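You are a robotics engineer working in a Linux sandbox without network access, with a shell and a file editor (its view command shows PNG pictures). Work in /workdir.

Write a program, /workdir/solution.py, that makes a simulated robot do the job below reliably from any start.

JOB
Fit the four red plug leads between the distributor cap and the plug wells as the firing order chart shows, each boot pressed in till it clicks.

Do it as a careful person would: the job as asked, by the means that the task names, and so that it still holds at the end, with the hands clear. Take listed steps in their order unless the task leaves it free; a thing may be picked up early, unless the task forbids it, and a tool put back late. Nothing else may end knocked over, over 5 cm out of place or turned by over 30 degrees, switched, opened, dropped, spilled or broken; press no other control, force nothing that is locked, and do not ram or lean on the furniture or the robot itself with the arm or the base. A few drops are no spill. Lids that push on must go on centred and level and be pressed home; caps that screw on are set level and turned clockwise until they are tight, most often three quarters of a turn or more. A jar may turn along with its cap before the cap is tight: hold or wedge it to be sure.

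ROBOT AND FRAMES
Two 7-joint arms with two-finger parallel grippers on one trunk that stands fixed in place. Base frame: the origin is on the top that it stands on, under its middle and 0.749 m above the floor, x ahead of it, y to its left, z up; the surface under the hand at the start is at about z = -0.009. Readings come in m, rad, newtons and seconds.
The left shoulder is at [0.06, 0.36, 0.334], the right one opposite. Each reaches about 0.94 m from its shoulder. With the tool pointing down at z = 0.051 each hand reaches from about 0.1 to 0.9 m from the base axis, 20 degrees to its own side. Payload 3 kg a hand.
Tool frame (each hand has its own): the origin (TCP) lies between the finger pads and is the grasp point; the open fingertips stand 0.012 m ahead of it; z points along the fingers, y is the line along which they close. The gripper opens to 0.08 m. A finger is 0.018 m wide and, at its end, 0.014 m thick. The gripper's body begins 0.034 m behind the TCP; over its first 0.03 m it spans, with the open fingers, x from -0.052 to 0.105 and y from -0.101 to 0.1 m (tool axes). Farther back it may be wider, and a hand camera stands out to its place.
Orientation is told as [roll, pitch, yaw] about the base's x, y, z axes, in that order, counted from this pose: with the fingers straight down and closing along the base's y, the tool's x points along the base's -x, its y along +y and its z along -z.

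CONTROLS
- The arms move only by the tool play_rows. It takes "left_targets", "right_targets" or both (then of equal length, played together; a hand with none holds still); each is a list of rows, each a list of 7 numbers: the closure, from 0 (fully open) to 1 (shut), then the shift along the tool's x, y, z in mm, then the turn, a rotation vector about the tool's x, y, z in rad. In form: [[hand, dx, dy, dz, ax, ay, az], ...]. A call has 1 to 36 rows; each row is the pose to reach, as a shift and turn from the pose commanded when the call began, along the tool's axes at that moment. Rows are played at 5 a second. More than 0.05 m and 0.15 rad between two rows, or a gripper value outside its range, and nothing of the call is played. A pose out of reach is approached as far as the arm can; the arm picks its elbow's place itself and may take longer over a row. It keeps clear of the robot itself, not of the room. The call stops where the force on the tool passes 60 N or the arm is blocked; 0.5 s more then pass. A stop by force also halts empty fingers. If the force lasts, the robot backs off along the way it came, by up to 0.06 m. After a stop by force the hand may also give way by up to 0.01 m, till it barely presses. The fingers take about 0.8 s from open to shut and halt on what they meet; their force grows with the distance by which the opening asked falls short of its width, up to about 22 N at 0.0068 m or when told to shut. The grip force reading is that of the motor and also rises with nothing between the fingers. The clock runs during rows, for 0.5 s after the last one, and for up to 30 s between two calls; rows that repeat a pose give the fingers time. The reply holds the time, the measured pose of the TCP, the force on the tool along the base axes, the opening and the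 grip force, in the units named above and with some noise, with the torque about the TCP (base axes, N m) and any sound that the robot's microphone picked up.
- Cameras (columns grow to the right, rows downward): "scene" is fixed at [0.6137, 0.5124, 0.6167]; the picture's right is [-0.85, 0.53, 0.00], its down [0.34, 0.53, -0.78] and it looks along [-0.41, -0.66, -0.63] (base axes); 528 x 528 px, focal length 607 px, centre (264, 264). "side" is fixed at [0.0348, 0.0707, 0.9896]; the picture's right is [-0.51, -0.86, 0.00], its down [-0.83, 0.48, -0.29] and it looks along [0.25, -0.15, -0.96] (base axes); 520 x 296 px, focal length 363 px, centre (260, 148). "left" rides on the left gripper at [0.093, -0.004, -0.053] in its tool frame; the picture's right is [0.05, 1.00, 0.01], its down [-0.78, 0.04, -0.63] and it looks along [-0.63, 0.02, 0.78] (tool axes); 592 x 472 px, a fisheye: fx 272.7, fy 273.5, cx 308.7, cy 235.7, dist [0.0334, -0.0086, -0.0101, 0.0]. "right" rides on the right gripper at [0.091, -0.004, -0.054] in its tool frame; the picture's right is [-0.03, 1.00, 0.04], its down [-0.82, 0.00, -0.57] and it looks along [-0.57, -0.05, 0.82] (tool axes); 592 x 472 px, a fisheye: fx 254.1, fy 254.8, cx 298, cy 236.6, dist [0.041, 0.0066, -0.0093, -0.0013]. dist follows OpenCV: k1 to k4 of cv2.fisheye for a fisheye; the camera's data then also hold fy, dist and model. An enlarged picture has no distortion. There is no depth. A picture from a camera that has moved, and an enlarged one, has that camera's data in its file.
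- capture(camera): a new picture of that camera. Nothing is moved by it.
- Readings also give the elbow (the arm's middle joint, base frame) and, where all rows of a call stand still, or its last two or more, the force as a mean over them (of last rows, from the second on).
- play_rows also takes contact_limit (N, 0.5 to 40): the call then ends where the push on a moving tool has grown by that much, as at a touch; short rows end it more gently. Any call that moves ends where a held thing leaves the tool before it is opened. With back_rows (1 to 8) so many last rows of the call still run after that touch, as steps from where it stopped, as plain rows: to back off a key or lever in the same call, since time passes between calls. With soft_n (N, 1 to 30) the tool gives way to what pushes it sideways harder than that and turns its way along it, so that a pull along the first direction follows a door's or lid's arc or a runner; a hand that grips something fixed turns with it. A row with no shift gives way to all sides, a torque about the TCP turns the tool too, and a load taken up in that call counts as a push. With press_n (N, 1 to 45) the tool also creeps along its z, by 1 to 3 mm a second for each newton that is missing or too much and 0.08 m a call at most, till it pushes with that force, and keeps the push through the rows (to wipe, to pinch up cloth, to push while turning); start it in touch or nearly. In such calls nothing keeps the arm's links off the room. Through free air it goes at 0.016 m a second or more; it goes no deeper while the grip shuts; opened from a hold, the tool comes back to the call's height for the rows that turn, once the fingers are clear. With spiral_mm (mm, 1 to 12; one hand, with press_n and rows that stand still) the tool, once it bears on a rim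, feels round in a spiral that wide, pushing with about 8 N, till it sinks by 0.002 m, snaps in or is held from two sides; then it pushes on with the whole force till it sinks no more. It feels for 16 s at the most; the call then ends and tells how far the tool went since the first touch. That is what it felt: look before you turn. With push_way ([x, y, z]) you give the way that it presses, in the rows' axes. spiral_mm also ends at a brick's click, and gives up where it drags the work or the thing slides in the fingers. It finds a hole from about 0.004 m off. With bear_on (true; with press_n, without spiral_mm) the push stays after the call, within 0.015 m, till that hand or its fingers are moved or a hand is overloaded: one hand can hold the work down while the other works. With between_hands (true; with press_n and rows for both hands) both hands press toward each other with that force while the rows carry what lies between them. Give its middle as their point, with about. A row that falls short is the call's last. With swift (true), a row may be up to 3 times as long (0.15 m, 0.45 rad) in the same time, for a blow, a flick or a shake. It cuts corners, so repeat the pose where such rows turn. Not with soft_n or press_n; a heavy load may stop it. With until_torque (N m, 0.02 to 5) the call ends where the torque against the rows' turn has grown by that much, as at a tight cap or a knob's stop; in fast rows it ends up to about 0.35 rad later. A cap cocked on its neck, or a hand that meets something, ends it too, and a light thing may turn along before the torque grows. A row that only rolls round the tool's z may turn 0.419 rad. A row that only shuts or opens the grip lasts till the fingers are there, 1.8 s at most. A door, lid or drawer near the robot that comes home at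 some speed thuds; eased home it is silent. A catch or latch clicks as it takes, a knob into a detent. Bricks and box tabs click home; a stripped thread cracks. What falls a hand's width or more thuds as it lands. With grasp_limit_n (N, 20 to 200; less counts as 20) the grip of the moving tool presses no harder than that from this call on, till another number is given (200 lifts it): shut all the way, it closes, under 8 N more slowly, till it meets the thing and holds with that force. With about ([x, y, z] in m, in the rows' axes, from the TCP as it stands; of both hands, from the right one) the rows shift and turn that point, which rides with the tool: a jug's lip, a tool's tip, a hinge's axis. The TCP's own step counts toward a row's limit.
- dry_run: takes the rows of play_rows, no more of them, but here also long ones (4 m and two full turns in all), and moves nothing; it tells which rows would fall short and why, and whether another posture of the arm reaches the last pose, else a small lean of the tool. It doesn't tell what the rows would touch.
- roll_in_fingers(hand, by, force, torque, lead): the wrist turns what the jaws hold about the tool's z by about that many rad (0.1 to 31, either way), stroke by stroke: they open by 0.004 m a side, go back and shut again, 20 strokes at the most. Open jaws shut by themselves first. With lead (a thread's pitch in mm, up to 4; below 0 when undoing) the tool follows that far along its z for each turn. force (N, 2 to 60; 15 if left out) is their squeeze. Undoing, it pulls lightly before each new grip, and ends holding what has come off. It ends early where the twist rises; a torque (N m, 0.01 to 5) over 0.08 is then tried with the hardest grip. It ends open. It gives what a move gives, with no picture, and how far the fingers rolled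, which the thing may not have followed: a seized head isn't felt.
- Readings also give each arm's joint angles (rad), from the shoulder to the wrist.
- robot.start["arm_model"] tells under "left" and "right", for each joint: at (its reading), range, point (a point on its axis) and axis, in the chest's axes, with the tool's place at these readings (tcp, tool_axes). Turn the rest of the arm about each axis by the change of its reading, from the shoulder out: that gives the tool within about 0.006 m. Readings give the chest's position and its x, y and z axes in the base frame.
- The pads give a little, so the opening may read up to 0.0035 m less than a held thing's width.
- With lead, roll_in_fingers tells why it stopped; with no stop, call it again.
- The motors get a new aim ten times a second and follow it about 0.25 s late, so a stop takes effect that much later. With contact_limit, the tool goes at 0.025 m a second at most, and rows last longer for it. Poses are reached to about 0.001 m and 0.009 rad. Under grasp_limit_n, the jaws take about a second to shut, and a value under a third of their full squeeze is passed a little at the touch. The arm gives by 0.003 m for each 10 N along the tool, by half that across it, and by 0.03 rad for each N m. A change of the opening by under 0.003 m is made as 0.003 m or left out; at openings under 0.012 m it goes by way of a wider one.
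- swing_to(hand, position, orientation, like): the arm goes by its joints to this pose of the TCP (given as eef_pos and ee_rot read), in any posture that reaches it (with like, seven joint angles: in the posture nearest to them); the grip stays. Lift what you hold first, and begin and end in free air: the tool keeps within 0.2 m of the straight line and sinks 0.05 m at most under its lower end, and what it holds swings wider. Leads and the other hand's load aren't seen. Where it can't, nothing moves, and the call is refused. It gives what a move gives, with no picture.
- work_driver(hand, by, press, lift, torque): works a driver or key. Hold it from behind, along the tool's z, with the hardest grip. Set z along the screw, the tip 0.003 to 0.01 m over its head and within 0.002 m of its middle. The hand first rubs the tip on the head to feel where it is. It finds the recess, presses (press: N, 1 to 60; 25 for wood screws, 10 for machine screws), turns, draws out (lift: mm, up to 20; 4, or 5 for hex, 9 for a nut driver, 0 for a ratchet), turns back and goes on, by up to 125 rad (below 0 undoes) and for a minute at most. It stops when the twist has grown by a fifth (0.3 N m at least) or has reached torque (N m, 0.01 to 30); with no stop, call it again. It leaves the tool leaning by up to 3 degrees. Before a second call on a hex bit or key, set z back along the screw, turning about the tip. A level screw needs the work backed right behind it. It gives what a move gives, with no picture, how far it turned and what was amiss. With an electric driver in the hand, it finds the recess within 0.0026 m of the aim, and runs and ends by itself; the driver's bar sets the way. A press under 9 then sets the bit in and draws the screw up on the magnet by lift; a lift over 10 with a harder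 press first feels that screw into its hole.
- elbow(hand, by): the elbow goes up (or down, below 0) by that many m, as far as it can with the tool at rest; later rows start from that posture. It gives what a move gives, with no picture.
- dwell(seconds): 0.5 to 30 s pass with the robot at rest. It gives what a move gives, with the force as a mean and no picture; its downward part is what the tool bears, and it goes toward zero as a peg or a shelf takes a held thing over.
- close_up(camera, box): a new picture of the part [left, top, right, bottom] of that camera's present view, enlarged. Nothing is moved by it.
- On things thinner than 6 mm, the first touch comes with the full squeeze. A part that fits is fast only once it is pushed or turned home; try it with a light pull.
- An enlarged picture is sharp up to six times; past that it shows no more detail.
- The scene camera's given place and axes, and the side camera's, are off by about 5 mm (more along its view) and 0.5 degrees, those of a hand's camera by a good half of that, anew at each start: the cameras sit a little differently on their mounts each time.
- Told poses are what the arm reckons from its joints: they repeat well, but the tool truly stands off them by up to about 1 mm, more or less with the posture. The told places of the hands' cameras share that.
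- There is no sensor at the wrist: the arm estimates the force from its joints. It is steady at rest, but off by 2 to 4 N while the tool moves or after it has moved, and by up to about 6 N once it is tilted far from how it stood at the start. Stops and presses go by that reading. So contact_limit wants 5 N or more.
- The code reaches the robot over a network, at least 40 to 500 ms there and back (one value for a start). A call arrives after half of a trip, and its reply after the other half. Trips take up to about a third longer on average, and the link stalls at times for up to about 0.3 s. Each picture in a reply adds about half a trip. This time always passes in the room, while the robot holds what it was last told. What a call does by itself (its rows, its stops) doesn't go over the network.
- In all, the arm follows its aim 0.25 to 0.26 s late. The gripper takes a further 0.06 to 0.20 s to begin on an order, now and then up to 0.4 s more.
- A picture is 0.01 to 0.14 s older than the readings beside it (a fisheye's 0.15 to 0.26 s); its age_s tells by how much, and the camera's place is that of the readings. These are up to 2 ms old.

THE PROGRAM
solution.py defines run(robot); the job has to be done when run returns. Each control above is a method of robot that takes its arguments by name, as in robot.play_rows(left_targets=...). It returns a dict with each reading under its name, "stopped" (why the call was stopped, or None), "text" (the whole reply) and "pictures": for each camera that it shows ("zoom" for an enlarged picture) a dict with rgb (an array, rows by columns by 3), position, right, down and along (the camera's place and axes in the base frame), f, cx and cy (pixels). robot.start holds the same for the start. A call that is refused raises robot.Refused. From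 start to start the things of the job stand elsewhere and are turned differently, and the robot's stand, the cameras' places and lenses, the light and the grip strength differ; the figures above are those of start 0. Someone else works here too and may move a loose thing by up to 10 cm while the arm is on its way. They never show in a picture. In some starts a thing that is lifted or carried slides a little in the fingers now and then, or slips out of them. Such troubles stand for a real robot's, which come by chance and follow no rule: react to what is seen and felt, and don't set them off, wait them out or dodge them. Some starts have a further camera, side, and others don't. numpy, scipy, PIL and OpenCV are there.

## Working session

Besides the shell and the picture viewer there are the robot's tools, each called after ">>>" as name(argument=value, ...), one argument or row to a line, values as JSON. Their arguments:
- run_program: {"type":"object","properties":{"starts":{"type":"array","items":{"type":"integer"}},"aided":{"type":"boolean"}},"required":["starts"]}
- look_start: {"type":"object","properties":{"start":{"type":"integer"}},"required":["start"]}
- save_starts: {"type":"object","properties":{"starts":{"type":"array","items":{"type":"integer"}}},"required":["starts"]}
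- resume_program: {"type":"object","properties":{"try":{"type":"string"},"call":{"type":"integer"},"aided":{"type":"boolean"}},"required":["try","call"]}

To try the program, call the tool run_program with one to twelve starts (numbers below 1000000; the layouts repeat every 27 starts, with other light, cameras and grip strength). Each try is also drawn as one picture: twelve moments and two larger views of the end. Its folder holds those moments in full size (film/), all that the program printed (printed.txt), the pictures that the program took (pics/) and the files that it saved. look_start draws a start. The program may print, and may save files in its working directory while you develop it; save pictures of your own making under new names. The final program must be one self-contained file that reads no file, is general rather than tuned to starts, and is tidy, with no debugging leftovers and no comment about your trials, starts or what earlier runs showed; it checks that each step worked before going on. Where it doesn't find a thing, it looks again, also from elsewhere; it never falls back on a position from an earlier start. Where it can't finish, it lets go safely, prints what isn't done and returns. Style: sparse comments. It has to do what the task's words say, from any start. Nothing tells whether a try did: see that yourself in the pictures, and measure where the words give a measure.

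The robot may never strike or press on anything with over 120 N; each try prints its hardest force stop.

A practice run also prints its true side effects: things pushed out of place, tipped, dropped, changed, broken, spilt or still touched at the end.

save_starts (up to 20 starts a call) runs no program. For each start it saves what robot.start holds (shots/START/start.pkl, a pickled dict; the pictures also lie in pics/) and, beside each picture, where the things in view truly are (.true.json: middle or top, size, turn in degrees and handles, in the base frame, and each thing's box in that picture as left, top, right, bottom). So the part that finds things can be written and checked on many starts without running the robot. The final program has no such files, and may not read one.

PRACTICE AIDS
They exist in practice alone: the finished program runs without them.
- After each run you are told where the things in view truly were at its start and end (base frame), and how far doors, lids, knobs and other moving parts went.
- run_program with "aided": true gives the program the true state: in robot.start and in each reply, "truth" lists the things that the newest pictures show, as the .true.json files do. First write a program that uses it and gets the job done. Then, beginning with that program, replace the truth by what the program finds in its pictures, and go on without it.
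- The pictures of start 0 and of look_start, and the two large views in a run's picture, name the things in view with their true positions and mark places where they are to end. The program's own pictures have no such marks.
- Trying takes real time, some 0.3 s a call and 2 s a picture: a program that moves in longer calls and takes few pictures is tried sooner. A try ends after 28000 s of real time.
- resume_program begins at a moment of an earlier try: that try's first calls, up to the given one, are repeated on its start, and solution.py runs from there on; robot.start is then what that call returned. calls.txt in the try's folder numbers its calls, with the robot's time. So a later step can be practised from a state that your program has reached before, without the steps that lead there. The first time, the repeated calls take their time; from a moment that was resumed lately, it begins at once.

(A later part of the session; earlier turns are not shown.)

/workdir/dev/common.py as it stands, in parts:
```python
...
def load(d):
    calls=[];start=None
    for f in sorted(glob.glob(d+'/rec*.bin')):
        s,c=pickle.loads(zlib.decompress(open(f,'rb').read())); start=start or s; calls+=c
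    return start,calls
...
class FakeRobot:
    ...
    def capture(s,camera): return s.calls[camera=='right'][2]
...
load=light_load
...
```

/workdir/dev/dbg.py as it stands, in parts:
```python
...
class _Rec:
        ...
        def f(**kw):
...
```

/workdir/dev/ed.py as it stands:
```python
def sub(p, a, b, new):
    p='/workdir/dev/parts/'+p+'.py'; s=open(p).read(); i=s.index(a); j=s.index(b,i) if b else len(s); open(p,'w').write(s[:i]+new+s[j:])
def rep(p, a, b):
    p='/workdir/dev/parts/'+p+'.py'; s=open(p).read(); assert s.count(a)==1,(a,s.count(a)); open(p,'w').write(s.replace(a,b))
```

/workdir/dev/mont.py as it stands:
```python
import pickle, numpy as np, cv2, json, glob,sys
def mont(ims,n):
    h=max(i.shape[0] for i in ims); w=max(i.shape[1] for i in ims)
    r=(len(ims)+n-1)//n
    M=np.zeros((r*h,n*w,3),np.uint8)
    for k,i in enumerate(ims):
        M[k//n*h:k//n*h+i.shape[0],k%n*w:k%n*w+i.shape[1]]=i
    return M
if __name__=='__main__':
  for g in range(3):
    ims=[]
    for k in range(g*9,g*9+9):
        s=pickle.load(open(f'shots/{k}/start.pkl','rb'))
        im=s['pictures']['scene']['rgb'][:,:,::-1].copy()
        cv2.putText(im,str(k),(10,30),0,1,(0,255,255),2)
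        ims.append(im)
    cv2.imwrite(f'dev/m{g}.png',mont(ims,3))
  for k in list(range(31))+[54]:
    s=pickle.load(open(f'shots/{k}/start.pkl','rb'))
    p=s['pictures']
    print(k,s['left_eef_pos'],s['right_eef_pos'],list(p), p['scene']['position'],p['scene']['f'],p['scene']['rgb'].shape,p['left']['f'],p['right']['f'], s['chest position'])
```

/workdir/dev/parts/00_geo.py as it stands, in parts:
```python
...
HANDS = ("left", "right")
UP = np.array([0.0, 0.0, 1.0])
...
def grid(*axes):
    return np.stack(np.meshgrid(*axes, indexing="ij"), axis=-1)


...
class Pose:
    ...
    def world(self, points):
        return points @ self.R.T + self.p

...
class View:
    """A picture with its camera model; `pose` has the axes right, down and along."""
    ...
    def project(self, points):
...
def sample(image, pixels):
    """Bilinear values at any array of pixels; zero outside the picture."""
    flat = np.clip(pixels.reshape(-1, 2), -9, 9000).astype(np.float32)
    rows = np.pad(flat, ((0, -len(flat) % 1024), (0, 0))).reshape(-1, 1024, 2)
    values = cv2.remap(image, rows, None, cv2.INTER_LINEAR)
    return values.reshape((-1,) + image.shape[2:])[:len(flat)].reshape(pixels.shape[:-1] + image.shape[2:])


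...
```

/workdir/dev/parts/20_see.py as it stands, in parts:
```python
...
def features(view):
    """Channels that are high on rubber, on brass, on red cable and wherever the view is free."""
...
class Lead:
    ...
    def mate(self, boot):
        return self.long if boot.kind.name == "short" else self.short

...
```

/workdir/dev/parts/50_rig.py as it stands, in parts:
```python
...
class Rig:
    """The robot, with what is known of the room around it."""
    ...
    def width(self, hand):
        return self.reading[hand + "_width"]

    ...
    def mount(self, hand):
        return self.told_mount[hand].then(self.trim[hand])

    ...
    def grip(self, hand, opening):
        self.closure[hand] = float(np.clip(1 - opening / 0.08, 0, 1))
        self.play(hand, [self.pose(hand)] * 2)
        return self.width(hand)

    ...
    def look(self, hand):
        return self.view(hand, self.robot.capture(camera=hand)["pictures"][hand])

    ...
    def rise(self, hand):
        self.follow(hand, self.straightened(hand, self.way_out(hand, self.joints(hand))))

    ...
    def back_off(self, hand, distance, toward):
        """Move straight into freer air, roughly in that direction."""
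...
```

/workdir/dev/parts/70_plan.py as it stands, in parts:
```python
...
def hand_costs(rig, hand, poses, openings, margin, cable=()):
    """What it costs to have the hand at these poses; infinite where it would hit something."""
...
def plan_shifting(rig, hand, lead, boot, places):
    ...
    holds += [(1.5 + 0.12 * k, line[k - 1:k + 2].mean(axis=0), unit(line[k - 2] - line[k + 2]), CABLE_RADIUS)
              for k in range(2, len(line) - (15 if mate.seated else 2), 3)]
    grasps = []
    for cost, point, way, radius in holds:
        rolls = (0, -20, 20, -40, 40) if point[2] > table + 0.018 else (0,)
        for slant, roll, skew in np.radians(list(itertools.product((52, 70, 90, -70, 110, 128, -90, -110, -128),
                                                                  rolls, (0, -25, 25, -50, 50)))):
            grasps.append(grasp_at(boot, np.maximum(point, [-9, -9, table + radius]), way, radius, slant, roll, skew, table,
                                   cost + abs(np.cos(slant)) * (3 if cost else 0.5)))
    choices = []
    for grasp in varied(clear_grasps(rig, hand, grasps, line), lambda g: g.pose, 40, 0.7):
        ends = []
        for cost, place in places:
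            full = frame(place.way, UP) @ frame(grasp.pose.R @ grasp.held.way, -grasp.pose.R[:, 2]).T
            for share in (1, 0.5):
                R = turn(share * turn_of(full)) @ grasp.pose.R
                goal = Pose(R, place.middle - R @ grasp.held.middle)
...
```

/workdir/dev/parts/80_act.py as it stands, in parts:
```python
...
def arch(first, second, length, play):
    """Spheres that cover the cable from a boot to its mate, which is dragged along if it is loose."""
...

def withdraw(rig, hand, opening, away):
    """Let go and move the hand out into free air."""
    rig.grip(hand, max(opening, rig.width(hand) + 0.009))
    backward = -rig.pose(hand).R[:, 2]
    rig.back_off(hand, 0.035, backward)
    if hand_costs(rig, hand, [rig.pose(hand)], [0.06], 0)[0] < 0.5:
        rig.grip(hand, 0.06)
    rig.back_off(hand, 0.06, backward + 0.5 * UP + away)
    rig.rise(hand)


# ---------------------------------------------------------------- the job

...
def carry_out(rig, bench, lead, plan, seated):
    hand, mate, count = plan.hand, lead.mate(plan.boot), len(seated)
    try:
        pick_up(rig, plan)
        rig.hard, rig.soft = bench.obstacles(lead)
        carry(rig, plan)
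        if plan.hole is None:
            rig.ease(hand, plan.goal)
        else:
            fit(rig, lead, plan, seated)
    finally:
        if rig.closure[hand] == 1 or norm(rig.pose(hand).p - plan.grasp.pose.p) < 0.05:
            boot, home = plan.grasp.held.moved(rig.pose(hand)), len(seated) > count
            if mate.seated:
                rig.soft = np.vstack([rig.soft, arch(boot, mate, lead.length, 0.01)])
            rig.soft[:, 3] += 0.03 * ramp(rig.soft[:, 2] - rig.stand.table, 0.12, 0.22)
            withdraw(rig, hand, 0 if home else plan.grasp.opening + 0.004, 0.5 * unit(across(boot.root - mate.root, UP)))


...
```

```bash
cd /workdir && awk '/^PLAN 2 /,/^SCAN 3/' runs/026_start20/dbg.txt | cut -c1-260 | head -34
```

```text
PLAN 2 h2 long [-0.205 -0.052  0.02 ] [ 0.03 -0.96 -0.28] r c4.2 g1.2 sl50 ro-10 sk-15 az6 #157
#158 swing_to left 318.8 [0.3294, 0.5796, 0.4398] F [3.5, -1.3, -1.0] w 0.0601 q [-0.35 -0.7  -0.25  2.42 -0.16  1.41 -0.52] dq 0.01
#159 play_rows right 320.4 [0.528, -0.1264, 0.3676] F [-0.4, 0.1, 0.4] w 0.0409 q [0.23 0.41 0.11 1.44 0.31 2.05 0.32] 
#160 swing_to right 323.4 [0.37, -0.0331, 0.2598] F [1.0, 0.8, -2.5] w 0.0409 q [ 0.02  0.65  1.01  1.72 -0.36  2.03  0.38] dq 0.03
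#161 swing_to right 325.9 [0.284, 0.0501, 0.3963] F [1.8, 0.2, -1.6] w 0.0409 q [-0.27  0.88  1.96  2.01 -1.02  1.98  0.45] dq 0.06
#162 swing_to right 327.8 [0.2041, -0.0364, 0.075] F [0.7, 0.3, -1.3] w 0.0409 q [-0.3   1.21  1.41  2.51 -1.31  1.54  0.88] dq 0.08
#163 close_up right [206, 171, 379, 344]
PRE 0.61 [-1.2 -4.1 -1.9] [0.1313 0.0083 0.0158]
#164 play_rows right 330.1 [0.2077, -0.0435, 0.0358] F [0.3, 0.3, -1.7] w 0.0409 q [-0.29  1.23  1.3   2.51 -1.4   1.48  0.9 ] 
#165 play_rows right 332.9 [0.2125, -0.044, 0.0156] F [-0.5, 0.0, -1.6] w 0.0409 q [-0.26  1.24  1.24  2.48 -1.44  1.46  0.89] 
#166 play_rows right 334.6 [0.2122, -0.0436, 0.0176] F [0.0, 0.6, 3.8] w 0.0198 q [-0.26  1.24  1.25  2.48 -1.44  1.47  0.89] 
WIDTH -0.003113672009021063 0.022913672009021065
#167 close_up right [153, 128, 427, 402]
HELD 1 0.16 tip [ 0.2  0.1 -0.9] tilt [-0.5 -0.2]
#168 play_rows right 339.2 [0.2039, -0.0369, 0.0729] F [0.6, -0.7, -1.6] w 0.0198 q [-0.3   1.2   1.4   2.51 -1.31  1.53  0.88] 
#169 swing_to right 340.6 [0.2431, -0.023, 0.1488] F [-0.5, 0.4, -1.6] w 0.0198 q [-0.45  1.3   1.64  2.54 -1.36  1.68  1.02] dq 0.01
#170 swing_to right 341.9 [0.2792, -0.0193, 0.199] F [-1.2, -0.2, -1.5] w 0.0198 q [-0.57  1.26  1.78  2.57 -1.41  1.65  1.15] dq 0.07
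#171 swing_to right 343.1 [0.3115, -0.0265, 0.2252] F [-0.3, 0.8, -1.3] w 0.0195 q [-0.66  1.32  1.85  2.62 -1.56  1.69  1.31] dq 0.07
#172 swing_to right 344.3 [0.3422, -0.0456, 0.2283] F [1.0, -0.3, 0.2] w 0.0195 q [-0.77  1.39  1.85  2.72 -1.76  1.71  1.46] dq 0.06
#173 swing_to right 345.7 [0.3691, -0.0738, 0.207] F [2.2, 0.5, 0.4] w 0.0195 q [-0.9   1.45  1.74  2.83 -2.05  1.71  1.64] dq 0.05
#174 swing_to REFUSED it found no way there; nothing moved
#175 swing_to REFUSED it found no way there; nothing moved
#176 swing_to REFUSED it found no way there; nothing moved
#177 play_rows right 349.0 [0.3783, -0.0833, 0.195] F [0.7, -0.4, 1.4] w 0.0195 q [-0.99  1.06  1.76  2.82 -1.98  1.38  1.83] 
#178 swing_to REFUSED it found no way there; nothing moved
#179 play_rows right 351.4 [0.3859, -0.0941, 0.1826] F [0.8, -0.2, -0.1] w 0.0195 q [-1.05  0.86  1.76  2.83 -2.01  1.21  1.98] 
#180 swing_to REFUSED it found no way there; nothing moved
#181 swing_to REFUSED it found no way there; nothing moved
#182 play_rows right 353.9 [0.3948, -0.1077, 0.1748] F [0.1, 0.4, 0.1] w 0.0195 q [-1.1   0.77  1.75  2.84 -2.08  1.13  2.07]  right hand out of reach, approached as far as the arm can: row 4 (row 4: the arm would meet the robot's body; short by 0.004 m and 0.
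#183 swing_to right 356.1 [0.3691, -0.0737, 0.2078] F [1.2, 0.0, -1.0] w 0.0195 q [-0.9   1.45  1.74  2.83 -2.05  1.71  1.64] dq 0.05
#184 swing_to right 357.4 [0.342, -0.0448, 0.2285] F [2.0, -0.2, -1.2] w 0.0195 q [-0.77  1.4   1.85  2.71 -1.76  1.72  1.47] dq 0.05
#185 swing_to right 358.7 [0.3118, -0.0267, 0.2257] F [0.1, -0.4, -1.4] w 0.0195 q [-0.66  1.33  1.85  2.62 -1.55  1.7   1.3 ] dq 0.06
#186 swing_to right 359.9 [0.279, -0.0195, 0.1991] F [1.0, -0.3, -1.2] w 0.0195 q [-0.56  1.26  1.78  2.57 -1.41  1.66  1.16] dq 0.07
#187 swing_to right 361.1 [0.2421, -0.0228, 0.1483] F [0.3, -1.8, -1.0] w 0.0195 q [-0.44  1.3   1.64  2.54 -1.36  1.68  1.03] dq 0.01
```

```bash
cd /workdir && show(){ grep -B$3 "^#$2 " runs/$1/dbg.txt | grep '^#' | cut -c1-175; echo; }; show 024_start65 89 6; show 024_start65 494 5; show 025_start73 201 6; show 026_start20 139 5; show 026_start20 310 6; show 026_start81 258 5
```

```text
#83 play_rows left 142.1 [0.3936, 0.0692, 0.1087] F [-0.3, -0.8, -4.2] w 0.0231 q [-0.88  1.32  1.31  2.82 -2.64  1.48  1.92] 
#84 play_rows left 143.6 [0.3938, 0.0691, 0.1089] F [-0.8, -0.3, -5.5] w 0.0598 q [-0.88  1.32  1.31  2.81 -2.64  1.48  1.92] 
#85 play_rows left 147.0 [0.3986, 0.0928, 0.1637] F [-0.7, 1.1, -3.0] w 0.0598 q [-1.07  1.33  1.49  2.89 -2.51  1.43  1.8 ] 
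#86 swing_to left 148.7 [0.4847, 0.0279, 0.3409] F [-1.6, 1.3, -3.8] w 0.0598 q [-0.83  1.32  1.87  2.58 -2.27  1.62  1.72] dq 0.03
#87 swing_to left 150.9 [0.3802, 0.0969, 0.1306] F [-1.9, -1.8, -2.9] w 0.0602 q [-0.47  0.69  1.43  2.61 -1.64  1.51  1.46] dq 0.06
#88 swing_to left 152.6 [0.3668, 0.2325, 0.1705] F [-2.9, -2.0, -2.7] w 0.0602 q [-0.09  0.15  0.97  2.64 -1.05  1.49  1.18] dq 0.03
#89 swing_to left 155.4 [0.2503, 0.1642, 0.4083] F [-2.6, 2.1, 0.2] w 0.0598 q [ 0.57 -1.    0.16  2.68  0.15  1.4   0.64] dq 0.02 heard: thud

#489 play_rows left 869.1 [0.1365, -0.1849, 0.0106] F [-3.0, 2.7, 3.3] w 0.019 q [ 0.13  1.32  1.09  2.13 -1.49  0.69 -0.3 ] 
#490 play_rows left 870.4 [0.1364, -0.1849, 0.0107] F [-2.0, 3.6, 1.9] w 0.0371 q [ 0.13  1.32  1.09  2.13 -1.48  0.69 -0.31] 
#491 play_rows left 872.9 [0.1421, -0.1803, 0.0447] F [-1.6, 0.9, -0.2] w 0.0371 q [ 0.08  1.28  1.16  2.18 -1.42  0.73 -0.33] 
#492 play_rows left 874.2 [0.142, -0.1803, 0.0446] F [-1.6, 0.9, -0.2] w 0.0602 q [ 0.08  1.28  1.16  2.18 -1.42  0.73 -0.33] 
#493 play_rows left 877.5 [0.1375, -0.184, 0.1041] F [-2.8, 0.7, 0.2] w 0.0602 q [ 0.02  1.22  1.29  2.22 -1.32  0.8  -0.34] 
#494 swing_to left 880.0 [0.1466, -0.1387, 0.4325] F [-4.8, 0.6, 0.6] w 0.0602 q [-0.32  1.24  2.01  2.23 -0.78  1.13 -0.36] dq 0.03 heard: thud

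#195 swing_to left 348.5 [0.3986, 0.0777, 0.1438] F [-0.7, 0.9, 0.2] w 0.0598 q [-0.78  1.4   1.44  2.82 -2.49  1.86  2.05] dq 0.05
#196 swing_to left 349.7 [0.3963, 0.0483, 0.1367] F [-1.0, 1.9, 0.4] w 0.0598 q [-0.68  1.42  1.35  2.79 -2.67  1.89  2.02] dq 0.01
#197 swing_to left 350.8 [0.3864, 0.0334, 0.1589] F [-1.8, 0.8, -0.1] w 0.0598 q [-0.63  1.48  1.4   2.79 -2.68  1.98  2.03] dq 0.02
#198 swing_to left 351.9 [0.3771, 0.0225, 0.1799] F [-0.8, 2.2, -0.8] w 0.0597 q [-0.58  1.52  1.45  2.79 -2.68  2.07  2.06] dq 0.06
#199 swing_to left 353.0 [0.3651, 0.0151, 0.2018] F [-0.2, 2.2, -1.6] w 0.0597 q [-0.52  1.59  1.49  2.8  -2.7   2.18  2.07] dq 0.07
#200 swing_to left 354.0 [0.3624, 0.014, 0.2073] F [0.0, 1.6, -1.1] w 0.0597 q [-0.51  1.61  1.5   2.8  -2.71  2.22  2.08] dq 0.07
#201 swing_to left 355.8 [0.337, -0.0143, 0.3762] F [-3.6, 0.2, -0.3] w 0.0598 q [-0.27  1.59  2.06  2.62 -2.21  2.41  1.8 ] dq 0.07 heard: thud

#134 play_rows left 259.2 [0.2972, 0.0057, 0.0162] F [3.1, 0.7, 1.5] w 0.005 q [ 0.86  0.47  0.23  2.41 -1.18  0.75 -0.73] 
#135 play_rows left 260.8 [0.2972, 0.0057, 0.0163] F [2.3, 0.2, 0.3] w 0.0242 q [ 0.86  0.47  0.23  2.41 -1.18  0.75 -0.73] 
#136 play_rows left 263.3 [0.2939, -0.0039, 0.0504] F [1.4, 0.7, -0.8] w 0.0242 q [ 0.85  0.38  0.27  2.44 -1.09  0.78 -0.82] 
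#137 play_rows left 264.9 [0.294, -0.0039, 0.0502] F [1.5, 0.6, -0.9] w 0.0601 q [ 0.85  0.38  0.27  2.44 -1.09  0.78 -0.82] 
#138 play_rows left 268.4 [0.2655, -0.0232, 0.0989] F [0.8, 0.1, -0.9] w 0.0601 q [ 0.87  0.25  0.36  2.45 -0.92  0.86 -0.91] 
#139 swing_to left 271.5 [0.2725, 0.0787, 0.4006] F [2.8, 0.4, 1.3] w 0.0601 q [ 0.96 -0.64  0.07  2.5  -0.19  1.31 -2.08] dq 0.00 heard: thud

#304 swing_to left 598.5 [0.3293, 0.58, 0.4401] F [3.5, -1.6, -0.5] w 0.0605 q [-0.47 -0.68 -0.16  2.42 -0.1   1.4  -0.58] dq 0.02
#305 play_rows right 600.4 [0.4446, 0.0884, 0.0984] F [1.4, 0.2, 0.8] w 0.0245 q [ 1.07  0.46 -0.13  2.24 -2.43  0.69 -3.4 ] 
#306 play_rows right 602.9 [0.4151, 0.0742, 0.1113] F [0.8, 1.1, 1.4] w 0.0245 q [ 1.1   0.37 -0.12  2.35 -2.39  0.71 -3.42] 
#307 play_rows right 606.4 [0.3784, 0.0657, 0.1575] F [0.9, 1.9, -0.9] w 0.0245 q [ 1.13  0.19 -0.11  2.47 -2.28  0.7  -3.52] 
#308 swing_to right 608.2 [0.3653, 0.0659, 0.1803] F [1.8, 0.2, -0.3] w 0.0245 q [ 1.16  0.12 -0.09  2.52 -2.25  0.77 -3.52] dq 0.00
#309 swing_to right 609.4 [0.3501, 0.0625, 0.2061] F [1.8, 0.6, -0.1] w 0.0245 q [ 1.18  0.04 -0.06  2.59 -2.2   0.85 -3.52] dq 0.02
#310 swing_to right 610.6 [0.3215, 0.0432, 0.2529] F [0.8, 0.1, 0.2] w 0.0245 q [ 1.23 -0.12  0.    2.71 -2.1   1.02 -3.51] dq 0.04 heard: thud

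#253 play_rows left 460.4 [0.331, -0.1021, 0.1244] F [-0.5, -1.3, 5.2] w 0.0245 q [ 0.7   0.33  0.3   2.24  0.17  0.63 -1.94] 
#254 play_rows left 462.7 [0.3257, -0.0962, 0.1572] F [1.1, 2.1, -1.7] w 0.0245 q [ 0.68  0.24  0.32  2.26  0.2   0.7  -1.95] 
#255 play_rows left 466.0 [0.3012, -0.0935, 0.2114] F [3.2, 2.2, -1.5] w 0.0245 q [ 0.68  0.09  0.35  2.3   0.24  0.81 -1.92] 
#256 swing_to left 467.1 [0.3034, -0.1068, 0.2274] F [3.2, 2.7, -2.5] w 0.0243 q [ 0.69  0.09  0.36  2.25  0.24  0.85 -1.91] dq 0.02
#257 swing_to left 468.4 [0.3011, -0.1807, 0.3517] F [0.4, 2.2, -0.7] w 0.0245 q [ 0.72  0.08  0.4   1.96  0.16  1.03 -1.84] dq 0.15
#258 swing_to left 472.6 [0.2611, 0.0821, 0.42] F [1.0, 1.3, 1.2] w 0.0245 q [ 0.5  -0.86  0.33  2.59  0.33  1.23  0.66] dq 0.00 heard: thud, thud
```

```bash
cd /workdir && cat > solution.py <<'E'
import cv2, numpy as np
def run(robot):
    s = robot.start
    h = min(("left", "right"), key=lambda h: s[h + "_eef_pos"][2])
    p = np.array(s[h + "_eef_pos"]) + [0, 0, 0.03]
    ims = []
    for c in ("scene", "side", h):
        try:
            v = robot.capture(camera=c)["pictures"][c]
        except Exception:
            continue
        im = v["rgb"]
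        if c != h:
            d = p - v["position"]; z = d @ v["along"]
            u = np.array([v["cx"] + v["f"] * (d @ v["right"]) / z, v["cy"] + v["f"] * (d @ v["down"]) / z]); r = min(v["f"] * .2 / z, min(im.shape[:2]) / 2)
            u = np.clip(u, r, np.array(im.shape[1::-1]) - r)
            im = robot.close_up(camera=c, box=[int(x) for x in (*(u - r), *(u + r))])["pictures"]["zoom"]["rgb"]
        ims.append(cv2.resize(im, (int(420 * im.shape[1] / im.shape[0]), 420)))
    cv2.imwrite("probe.png", np.hstack(ims)[..., ::-1])
E
grep -B12 "^#196 " runs/025_start73/dbg.txt | cut -c1-170;  grep -B6 "^#253 " runs/026_start81/dbg.txt | cut -c1-250
```

```text
#186 close_up right [360, 161, 450, 251]
HELD 2 0.46 tip [0.4 0.9 3. ] tilt [ 0.9 -0.1]
#187 dry_run  
#188 play_rows left 331.6 [0.4444, 0.1427, 0.1058] F [-0.7, 1.0, 1.1] w 0.0139 q [-1.03  1.41  1.33  2.8  -2.56  1.64  1.96] 
#189 play_rows left 335.5 [0.4444, 0.1433, 0.0895] F [0.3, 0.8, 1.3] w 0.0139 q [-1.    1.39  1.28  2.78 -2.62  1.64  2.  ]  the left tool went since the first touch: [-0
PRESS0 heard: snap [-0.2  0.6  0.7]
#190 swing_to right 337.8 [0.3996, -0.194, 0.3572] F [-1.1, 3.3, -0.2] w 0.06 q [ 0.55 -0.78 -0.27  2.84  0.63  0.72 -0.7 ] dq 0.01
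#191 play_rows left 339.2 [0.4444, 0.1433, 0.0895] F [-0.6, 0.5, 0.1] w 0.0229 q [-1.    1.39  1.28  2.78 -2.62  1.64  2.  ] 
#192 play_rows left 341.6 [0.4141, 0.1387, 0.1057] F [-1.0, 1.2, 0.7] w 0.0229 q [-0.99  1.39  1.33  2.86 -2.57  1.72  2.02] 
#193 play_rows left 343.2 [0.4135, 0.1391, 0.1057] F [-0.2, 1.5, 0.9] w 0.0598 q [-1.    1.39  1.33  2.86 -2.57  1.72  2.03] 
#194 play_rows left 346.7 [0.3973, 0.1034, 0.151] F [-2.3, 1.7, -1.4] w 0.0598 q [-0.88  1.47  1.49  2.85 -2.41  1.88  2.01] 
#195 swing_to left 348.5 [0.3986, 0.0777, 0.1438] F [-0.7, 0.9, 0.2] w 0.0598 q [-0.78  1.4   1.44  2.82 -2.49  1.86  2.05] dq 0.05
#196 swing_to left 349.7 [0.3963, 0.0483, 0.1367] F [-1.0, 1.9, 0.4] w 0.0598 q [-0.68  1.42  1.35  2.79 -2.67  1.89  2.02] dq 0.01
#247 swing_to left 451.5 [0.3354, -0.1246, 0.2256] F [-1.2, 0.2, 1.5] w 0.0065 q [ 0.82  0.18  0.25  2.13 -0.09  0.87 -1.5 ] dq 0.02
#248 swing_to left 452.5 [0.3336, -0.1179, 0.2129] F [0.1, -0.1, 2.4] w 0.0065 q [ 0.79  0.18  0.26  2.17 -0.01  0.83 -1.62] dq 0.02
#249 swing_to left 453.4 [0.3331, -0.1136, 0.2037] F [0.2, 0.3, 2.7] w 0.0065 q [ 0.76  0.18  0.27  2.19  0.05  0.8  -1.71] dq 0.02
#250 swing_to left 454.4 [0.3316, -0.1049, 0.1813] F [-0.8, 0.1, 2.1] w 0.0065 q [ 0.72  0.21  0.29  2.23  0.16  0.75 -1.87] dq 0.01
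#251 swing_to left 455.3 [0.3312, -0.1018, 0.1733] F [-0.9, -0.5, 1.5] w 0.0065 q [ 0.7   0.22  0.3   2.24  0.19  0.74 -1.92] dq 0.01
#252 play_rows left 459.1 [0.3321, -0.1019, 0.1245] F [-0.5, -1.4, 5.4] w 0.0065 q [ 0.71  0.33  0.29  2.24  0.16  0.63 -1.93] 
#253 play_rows left 460.4 [0.331, -0.1021, 0.1244] F [-0.5, -1.3, 5.2] w 0.0245 q [ 0.7   0.33  0.3   2.24  0.17  0.63 -1.94] 
```

>>> resume_program(
  try="026_start20",
  call=138,
  aided=true,
)

```text
start 20: the program ran to its end; ended at 271 s after 5 calls; force stops 0; side effects: ig lead1 is still touched; picture: runs/027_start20/film.png
truly, at the start (base frame, m): plug lead middle [0.176, 0.002, -0.002]; short lead boot middle [0.195, 0.221, 0.001], turned -5.0 degrees; long lead boot middle [0.154, -0.232, 0.003], turned -5.0 degrees; plug lead middle [0.254, 0.117, -0.002]; short lead boot middle [0.262, 0.337, 0.001], turned -2.0 degrees; long lead boot middle [0.245, -0.118, 0.003], turned -2.0 degrees; plug lead middle [0.265, -0.062, -0.002]; short lead boot middle [0.276, 0.158, 0.001], turned -3.0 degrees; long lead boot middle [0.254, -0.297, 0.003], turned -3.0 degrees; plug lead middle [0.336, -0.072, -0.002]; short lead boot middle [0.351, 0.148, 0.001], turned -4.0 degrees; long lead boot middle [0.32, -0.306, 0.003], turned -4.0 degrees; firing order chart middle [0.606, -0.092, 0.122], turned -97.0 degrees; shimmed tappet middle [0.448, -0.405, 0.006], turned -115.0 degrees; shimmed tappet middle [0.381, -0.368, 0.006], turned -66.0 degrees
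truly, at the end (base frame, m): plug lead middle [0.318, 0.047, 0.124]; short lead boot middle [0.454, 0.138, 0.093], turned 13.0 degrees; long lead boot middle [0.215, -0.084, 0.021], turned 131.0 degrees; plug lead middle [0.254, 0.115, -0.002]; short lead boot middle [0.262, 0.336, 0.001], turned -2.0 degrees; long lead boot middle [0.245, -0.119, 0.003], turned -2.0 degrees; plug lead middle [0.267, -0.062, -0.002]; short lead boot middle [0.276, 0.158, 0.001], turned -3.0 degrees; long lead boot middle [0.254, -0.296, 0.003], turned -5.0 degrees; plug lead middle [0.336, -0.072, -0.002]; short lead boot middle [0.351, 0.148, 0.001], turned -4.0 degrees; long lead boot middle [0.32, -0.306, 0.003], turned -4.0 degrees; firing order chart middle [0.606, -0.092, 0.122], turned -97.0 degrees; shimmed tappet middle [0.381, -0.368, 0.006], turned -66.0 degrees; shimmed tappet middle [0.28, -0.4, 0.006], turned -81.0 degrees; shimmed tappet middle [0.224, -0.419, 0.006], turned -109.0 degrees
```

>>> resume_program(
  try="026_start81",
  call=255,
  aided=true,
)

```text
start 81: the program ran to its end; ended at 467 s after 5 calls; force stops 0; side effects: ig lead1 is still touched; picture: runs/028_start81/film.png
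truly, at the start (base frame, m): plug lead middle [0.203, -0.009, -0.004]; short lead boot middle [0.225, 0.207, -0.001], turned -6.0 degrees; long lead boot middle [0.178, -0.238, 0.001], turned -6.0 degrees; plug lead middle [0.219, -0.115, -0.004]; short lead boot middle [0.254, 0.1, -0.001], turned -9.0 degrees; long lead boot middle [0.181, -0.342, 0.001], turned -9.0 degrees; plug lead middle [0.27, -0.185, 0.0]; short lead boot middle [0.29, 0.03, -0.001], turned 172.0 degrees; long lead boot middle [0.292, -0.41, 0.001], turned 15.0 degrees; plug lead middle [0.3, -0.025, 0.001]; short lead boot middle [0.378, 0.176, -0.001], turned 154.0 degrees; long lead boot middle [0.273, -0.25, 0.002], turned 2.0 degrees; firing order chart middle [0.591, -0.137, 0.121], turned -103.0 degrees; shimmed tappet middle [0.419, -0.525, 0.004], turned -53.0 degrees; shimmed tappet middle [0.305, -0.536, 0.004], turned -110.0 degrees; camshaft middle [0.295, -0.616, 0.034], turned 171.0 degrees
truly, at the end (base frame, m): plug lead middle [0.316, -0.114, 0.171]; short lead boot middle [0.438, -0.057, 0.08], turned 41.0 degrees; long lead boot middle [0.184, -0.184, 0.063], turned 86.0 degrees; plug lead middle [0.42, -0.127, 0.177]; short lead boot middle [0.445, -0.015, 0.08], turned 3.0 degrees; long lead boot middle [0.388, -0.232, 0.056], turned 83.0 degrees; plug lead middle [0.27, -0.185, 0.0]; short lead boot middle [0.29, 0.03, -0.001], turned 172.0 degrees; long lead boot middle [0.292, -0.41, 0.001], turned 15.0 degrees; plug lead middle [0.3, -0.025, 0.001]; short lead boot middle [0.378, 0.176, -0.001], turned 154.0 degrees; long lead boot middle [0.273, -0.25, 0.002], turned 2.0 degrees; firing order chart middle [0.591, -0.137, 0.121], turned -103.0 degrees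; camshaft middle [0.295, -0.616, 0.034], turned 171.0 degrees; shimmed tappet middle [0.305, -0.536, 0.004], turned -110.0 degrees; shimmed tappet middle [0.244, -0.484, 0.004], turned -127.0 degrees
```

>>> resume_program(
  try="024_start65",
  call=493,
  aided=true,
)

```text
start 65: the program ran to its end; ended at 879 s after 5 calls; force stops 0; side effects: ig lead2 is still touched; picture: runs/029_start65/film.png
truly, at the start (base frame, m): plug lead middle [0.187, 0.059, 0.001]; short lead boot middle [0.258, 0.264, 0.0], turned -17.0 degrees; long lead boot middle [0.083, -0.146, 0.002], turned 152.0 degrees; plug lead middle [0.169, -0.046, -0.002]; short lead boot middle [0.171, 0.172, 0.0], turned -3.0 degrees; long lead boot middle [0.171, -0.276, 0.002], turned 0.0 degrees; plug lead middle [0.241, -0.07, -0.002]; short lead boot middle [0.259, 0.147, 0.0], turned -5.0 degrees; long lead boot middle [0.221, -0.3, 0.002], turned -5.0 degrees; plug lead middle [0.29, -0.018, -0.002]; short lead boot middle [0.305, 0.2, 0.0], turned -4.0 degrees; long lead boot middle [0.272, -0.248, 0.002], turned -4.0 degrees; firing order chart middle [0.587, -0.027, 0.119], turned -101.0 degrees; shimmed tappet middle [0.424, -0.483, 0.005], turned -138.0 degrees; camshaft middle [0.307, -0.548, 0.035], turned 173.0 degrees; shimmed tappet middle [0.265, -0.47, 0.005], turned -127.0 degrees
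truly, at the end (base frame, m): plug lead middle [0.393, -0.097, 0.178]; short lead boot middle [0.423, 0.019, 0.082], turned 77.0 degrees; long lead boot middle [0.375, -0.21, 0.059], turned 49.0 degrees; plug lead middle [0.278, -0.073, 0.147]; short lead boot middle [0.381, 0.024, 0.082], turned 10.0 degrees; long lead boot middle [0.15, -0.178, 0.026], turned 123.0 degrees; plug lead middle [0.391, -0.009, 0.189]; short lead boot middle [0.386, 0.067, 0.082], turned -54.0 degrees; long lead boot middle [0.392, -0.064, 0.059], turned 166.0 degrees; plug lead middle [0.403, -0.056, 0.179]; short lead boot middle [0.428, 0.062, 0.083], turned 9.0 degrees; long lead boot middle [0.38, -0.161, 0.059], turned 33.0 degrees; shimmed tappet middle [0.213, -0.407, 0.005], turned -135.0 degrees; shimmed tappet middle [0.134, -0.453, 0.005], turned -156.0 degrees; shimmed tappet middle [0.265, -0.47, 0.005], turned -127.0 degrees; camshaft middle [0.307, -0.548, 0.035], turned 173.0 degrees
```

>>> resume_program(
  try="026_start20",
  call=307,
  aided=true,
)

```text
start 20: the program ran to its end; ended at 623 s after 5 calls; force stops 0; side effects: none; picture: runs/030_start20/film.png
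truly, at the start (base frame, m): plug lead middle [0.176, 0.002, -0.002]; short lead boot middle [0.195, 0.221, 0.001], turned -5.0 degrees; long lead boot middle [0.154, -0.232, 0.003], turned -5.0 degrees; plug lead middle [0.254, 0.117, -0.002]; short lead boot middle [0.262, 0.337, 0.001], turned -2.0 degrees; long lead boot middle [0.245, -0.118, 0.003], turned -2.0 degrees; plug lead middle [0.265, -0.062, -0.002]; short lead boot middle [0.276, 0.158, 0.001], turned -3.0 degrees; long lead boot middle [0.254, -0.297, 0.003], turned -3.0 degrees; plug lead middle [0.336, -0.072, -0.002]; short lead boot middle [0.351, 0.148, 0.001], turned -4.0 degrees; long lead boot middle [0.32, -0.306, 0.003], turned -4.0 degrees; firing order chart middle [0.606, -0.092, 0.122], turned -97.0 degrees; shimmed tappet middle [0.448, -0.405, 0.006], turned -115.0 degrees; shimmed tappet middle [0.381, -0.368, 0.006], turned -66.0 degrees
truly, at the end (base frame, m): plug lead middle [0.421, 0.001, 0.178]; short lead boot middle [0.454, 0.138, 0.093], turned 15.0 degrees; long lead boot middle [0.416, -0.113, 0.066], turned -45.0 degrees; plug lead middle [0.373, -0.022, 0.137]; short lead boot middle [0.451, 0.091, 0.093], turned 46.0 degrees; long lead boot middle [0.267, -0.177, 0.019], turned 120.0 degrees; plug lead middle [0.268, -0.062, -0.002]; short lead boot middle [0.279, 0.158, 0.001], turned -5.0 degrees; long lead boot middle [0.254, -0.296, 0.003], turned -6.0 degrees; plug lead middle [0.336, -0.072, -0.002]; short lead boot middle [0.351, 0.148, 0.001], turned -4.0 degrees; long lead boot middle [0.32, -0.306, 0.003], turned -4.0 degrees; firing order chart middle [0.606, -0.092, 0.122], turned -97.0 degrees
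```

>>> resume_program(
  try="025_start73",
  call=193,
  aided=true,
)

```text
start 73: the program ran to its end; ended at 355 s after 5 calls; force stops 0; side effects: none; picture: runs/031_start73/film.png
truly, at the start (base frame, m): plug lead middle [0.197, 0.094, -0.004]; short lead boot middle [0.203, 0.311, -0.002], turned -2.0 degrees; long lead boot middle [0.189, -0.137, 0.001], turned -2.0 degrees; plug lead middle [0.252, 0.034, -0.004]; short lead boot middle [0.257, 0.252, -0.002], turned -1.0 degrees; long lead boot middle [0.247, -0.196, 0.001], turned -1.0 degrees; plug lead middle [0.296, 0.055, -0.004]; short lead boot middle [0.296, 0.273, -0.002], turned 0.0 degrees; long lead boot middle [0.295, -0.175, 0.001], turned 0.0 degrees; plug lead middle [0.346, -0.003, -0.004]; short lead boot middle [0.346, 0.215, -0.002], turned 0.0 degrees; long lead boot middle [0.345, -0.233, 0.001], turned 0.0 degrees; firing order chart middle [0.655, 0.05, 0.12], turned -87.0 degrees; shimmed tappet middle [0.51, -0.324, 0.004], turned -78.0 degrees
truly, at the end (base frame, m): plug lead middle [0.197, 0.094, -0.004]; short lead boot middle [0.203, 0.311, -0.002], turned -2.0 degrees; plug lead middle [0.448, 0.071, 0.177]; short lead boot middle [0.453, 0.186, 0.08], turned -34.0 degrees; long lead boot middle [0.431, -0.039, 0.057], turned 168.0 degrees; plug lead middle [0.407, 0.015, 0.14]; short lead boot middle [0.453, 0.144, 0.081], turned 30.0 degrees; long lead boot middle [0.338, -0.143, 0.02], turned 157.0 degrees; plug lead middle [0.346, -0.003, -0.004]; short lead boot middle [0.346, 0.215, -0.002], turned 0.0 degrees; long lead boot middle [0.345, -0.233, 0.001], turned 0.0 degrees; firing order chart middle [0.655, 0.05,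 0.12], turned -87.0 degrees; shimmed tappet middle [0.405, -0.342, 0.004], turned -90.0 degrees; shimmed tappet middle [0.51, -0.324, 0.004], turned -78.0 degrees; shimmed tappet middle [0.331, -0.365, 0.004], turned -64.0 degrees; camshaft middle [0.399, -0.432, 0.029], turned 180.0 degrees
```

```bash
cd /workdir && python3 - <<'E'
import cv2,glob,numpy as np
fs=sorted(glob.glob('runs/0[23]*/probe.png')); print(fs)
ims=[cv2.resize(cv2.imread(f),None,fx=.8,fy=.8,interpolation=cv2.INTER_AREA) for f in fs]; W=max(i.shape[1] for i in ims)
cv2.imwrite('dev/v.png',np.vstack([np.pad(i,((0,4),(0,W-i.shape[1]),(0,0))) for i in ims]))
E
```

```text
['runs/027_start20/probe.png', 'runs/028_start81/probe.png', 'runs/029_start65/probe.png', 'runs/030_start20/probe.png', 'runs/031_start73/probe.png']
```

View /workdir/dev/v.png

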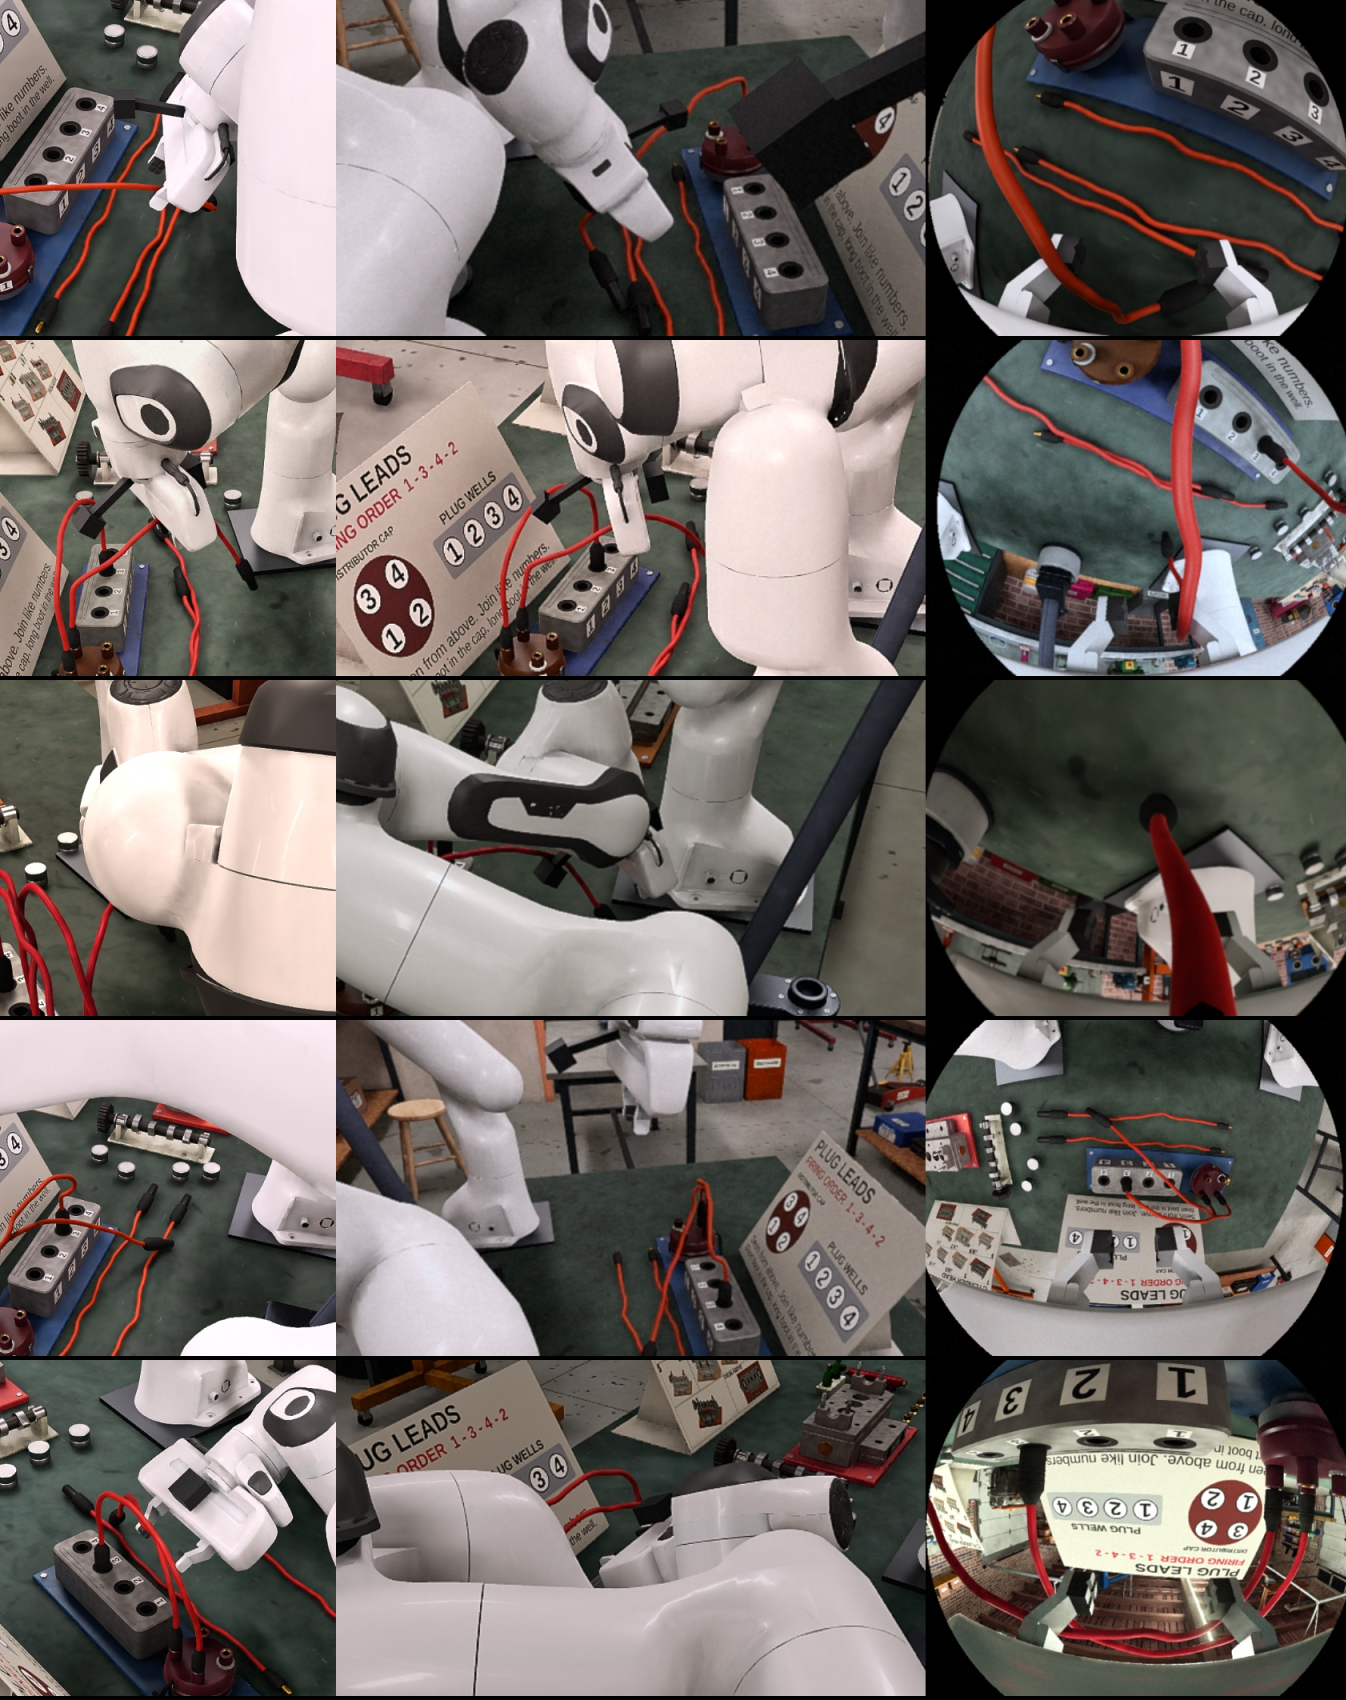

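```bash
cd /workdir && ls runs/027_start20/pics | tail -8; sed -n '/^class View/,/^def white_of/p' dev/parts/00_geo.py | head -70; sed -n '/^def finger_spheres/,/^def hand_spheres/p' dev/parts/4*.py
```

```text
169_zoom.json
169_zoom.png
170_side.json
170_side.png
171_zoom.json
171_zoom.png
172_left.json
172_left.png
class View:
    """A picture with its camera model; `pose` has the axes right, down and along."""

    def __init__(self, data, camera):
        self.rgb = np.array(data["rgb"], np.float32)
        self.camera = camera
        self.robot, self.maps, self.ridges, self.soft = np.zeros((0, 4)), None, None, {}
        self.f = np.array([data["f"], data.get("fy", data["f"])], float)
        self.c = np.array([data["cx"], data["cy"]], float) - 0.5
        self.dist = np.asarray(data["dist"], float) if data.get("model") == "fisheye" else None
        axes = np.column_stack([data["right"], data["down"], data["along"]])
        self.pose = Pose(turn(turn_of(axes)), np.asarray(data["position"], float))

    def stretch(self, angle):
        return 1 + sum(k * angle ** (2 * i + 2) for i, k in enumerate(self.dist) if k)

    def project(self, points):
        q = self.pose.local(np.asarray(points, float))
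        if self.dist is None:
            scale = 1 / np.maximum(q[..., 2], 1e-4)
        else:
            radius = np.maximum(norm(q[..., :2]), 1e-9)
            angle = np.arctan2(radius, q[..., 2])
            scale = angle * self.stretch(np.minimum(angle, 1.3)) / radius
        return self.c + self.f * q[..., :2] * scale[..., None]

    def rays(self, pixels):
        xy = (np.asarray(pixels, float) - self.c) / self.f
        if self.dist is not None:
            angle = radius = np.maximum(norm(xy), 1e-9)
            for _ in range(8):
                angle = radius / self.stretch(np.minimum(angle, 1.3))
            xy = xy * (np.tan(np.minimum(angle, 1.5)) / radius)[..., None]
        return unit(np.concatenate([xy, np.ones_like(xy[..., :1])], axis=-1)) @ self.pose.R.T

    def on_plane(self, pixels, point, normal=UP):
        rays = self.rays(pixels)
        return self.pose.p + rays * (((point - self.pose.p) @ normal) / (rays @ normal))[..., None]

    def shows(self, pixels, border=2):
        size = np.array(self.rgb.shape[1::-1])
        inside = (pixels > border) & (pixels < size - 1 - border)
        inside = inside[..., 0] & inside[..., 1]
        if self.dist is not None:
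            inside &= norm((pixels - self.c) / self.f) < 1.05
        return inside

    def colours(self, points):
        return sample(self.rgb, self.project(points))


def sample(image, pixels):
    """Bilinear values at any array of pixels; zero outside the picture."""
    flat = np.clip(pixels.reshape(-1, 2), -9, 9000).astype(np.float32)
    rows = np.pad(flat, ((0, -len(flat) % 1024), (0, 0))).reshape(-1, 1024, 2)
    values = cv2.remap(image, rows, None, cv2.INTER_LINEAR)
    return values.reshape((-1,) + image.shape[2:])[:len(flat)].reshape(pixels.shape[:-1] + image.shape[2:])


def blur(image, sigma):
    return cv2.GaussianBlur(np.asarray(image, np.float32), (0, 0), sigma)


def ramp(value, low, high):
    return np.clip((value - low) / (high - low), 0, 1)


def spheres(points, radius):
    points = np.asarray(points, float).reshape(-1, 3)
    return np.column_stack([points, np.full(len(points), radius)])
def finger_spheres(opening):
    pad = spheres(grid([-0.005, 0.005], [0.004, 0.0105], [-0.003, 0.008]), 0.0045)
    shank = spheres([[0, 0.014, -0.014], [0, 0.017, -0.027]], 0.01)
    one = np.vstack([pad, shank]) + [0, opening / 2, 0, 0]
    return np.vstack([one, one * [1, -1, 1, 1]])


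def hand_spheres(lens):
```

```bash
cd /workdir && cat > dev/f1.py <<'E'
exec(open('/workdir/dev/common.py').read())
import json
for d in sorted(glob.glob('runs/0[23]*/probe.png')):
    d=os.path.dirname(d); f=sorted(glob.glob(d+'/pics/*.json'))[-1]; j=json.load(open(f)); j['rgb']=cv2.imread(f[:-4]+'png')[...,::-1]
    h='left' if 'left' in f else 'right'
    src={'20':'026_start20','81':'026_start81','65':'024_start65','73':'025_start73'}[d.split('start')[1]]
    st,c=pickle.loads(zlib.decompress(open('runs/'+src+'/rec00.bin','rb').read()))
    class R:
        start=st
        def capture(s,camera): return c[camera=='right'][2]
    rig=Rig(R()); v=View(j,h); v.pose=rig.mount(h)
    thick=cv2.erode(features(v)[...,2],np.ones((11,11)))
    pts=grid([0,0.02],np.arange(-0.05,0.051,0.002),np.arange(-0.032,-0.01,0.002))
    val=sample(thick,v.project(pts))>12
    print(d,h,val.sum(),pts[val][:,1].mean() if val.any() else None, thick.max())
E
python3 dev/f1.py
```

```text
runs/027_start20 left 22 -0.03245454545454545 33.266666
runs/028_start81 left 7 0.012285714285714339 38.93333
runs/029_start65 left 221 0.021647058823529478 29.4
runs/030_start20 right 0 None 32.0
runs/031_start73 left 57 -0.012736842105263128 33.13333
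```

```bash
cd /workdir && python3 - <<'E'
exec(open('dev/ed.py').read())
sub('80_act','def withdraw(','# ---------------------------------------------------------------- the job','''def shed_cable(rig, hand):
    """A cable that was let go may hang in a finger's crook; move that finger out from under it."""
    crooks = grid([0, 0.02], np.arange(-0.05, 0.051, 0.002), np.arange(-0.032, -0.01, 0.002))
    for _ in range(3):
        view, pose = rig.look(hand), rig.pose(hand)
        close = cv2.erode(features(view)[..., 2], np.ones((11, 11)))
        hooked = crooks[sample(close, view.project(pose.world(crooks))) > 12]
        dbg("SHED", len(hooked), hooked[:, 1].sum())
        if len(hooked) == 0:
            return
        rig.back_off(hand, 0.035, np.sign(hooked[:, 1].mean()) * pose.R[:, 1] + 0.3 * UP)


def withdraw(rig, plan, opening, away):
    """Let go and move the hand out into free air."""
    hand = plan.hand
    rig.grip(hand, max(opening, rig.width(hand) + 0.009))
    backward = -rig.pose(hand).R[:, 2]
    rig.back_off(hand, 0.035, backward)
    if hand_costs(rig, hand, [rig.pose(hand)], [0.06], 0)[0] < (np.inf if plan.hole is None else 0.5):
        rig.grip(hand, 0.06)
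    rig.back_off(hand, 0.06, backward + 0.5 * UP + away * plan.grasp.on_boot)
    if not plan.grasp.on_boot:
        shed_cable(rig, hand)
    rig.rise(hand)


''')
rep('80_act','withdraw(rig, hand, 0 if home','withdraw(rig, plan, 0 if home')
rep('80_act','''            if mate.seated:
                rig.soft = np.vstack([rig.soft, arch(boot, mate, lead.length, 0.01)])''','''            if home or mate.seated:
                rig.soft = np.vstack([rig.soft, arch(boot, mate, lead.length, 0.01)])''')
rep('70_plan','''cost + abs(np.cos(slant)) * (3 if cost else 0.5)))''','''cost + abs(np.cos(slant)) * (3 if cost else 0.5) + 2 * (mate.seated and slant < 0)))''')
E
cat > dev/probe.py <<'E'
import sys,glob,zlib,pickle,base64
d,n,body=sys.argv[1:4]
o=pickle.loads(zlib.decompress(open('/workdir/runs/%s/scan%02d.bin'%(d,int(n)),'rb').read()))
s=''.join(open(f).read() for f in sorted(glob.glob('/workdir/dev/parts/*.py')))
s+='''
import pickle,base64
def dbg(*a): print(*a)
def _obj(o):
    if isinstance(o,dict):
        d={k:_obj(v) for k,v in o.items()}
        x=object.__new__(globals()[d.pop('_cls')]); vars(x).update(d); return x
    return o
def run(robot):
    rig=Rig(robot); rig.stand=_obj(pickle.loads(base64.b64decode(%r)))
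    for h in HANDS: rig.closure[h]=max(0,1-rig.width(h)/.08)
    %s
'''%(base64.b64encode(pickle.dumps(o['stand'])),body)
open('/workdir/solution.py','w').write(s)
E
python3 dev/probe.py 026_start20 1 'shed_cable(rig,"left"); rig.rise("left"); print(rig.sounds)'
```

```text
(no output)
```

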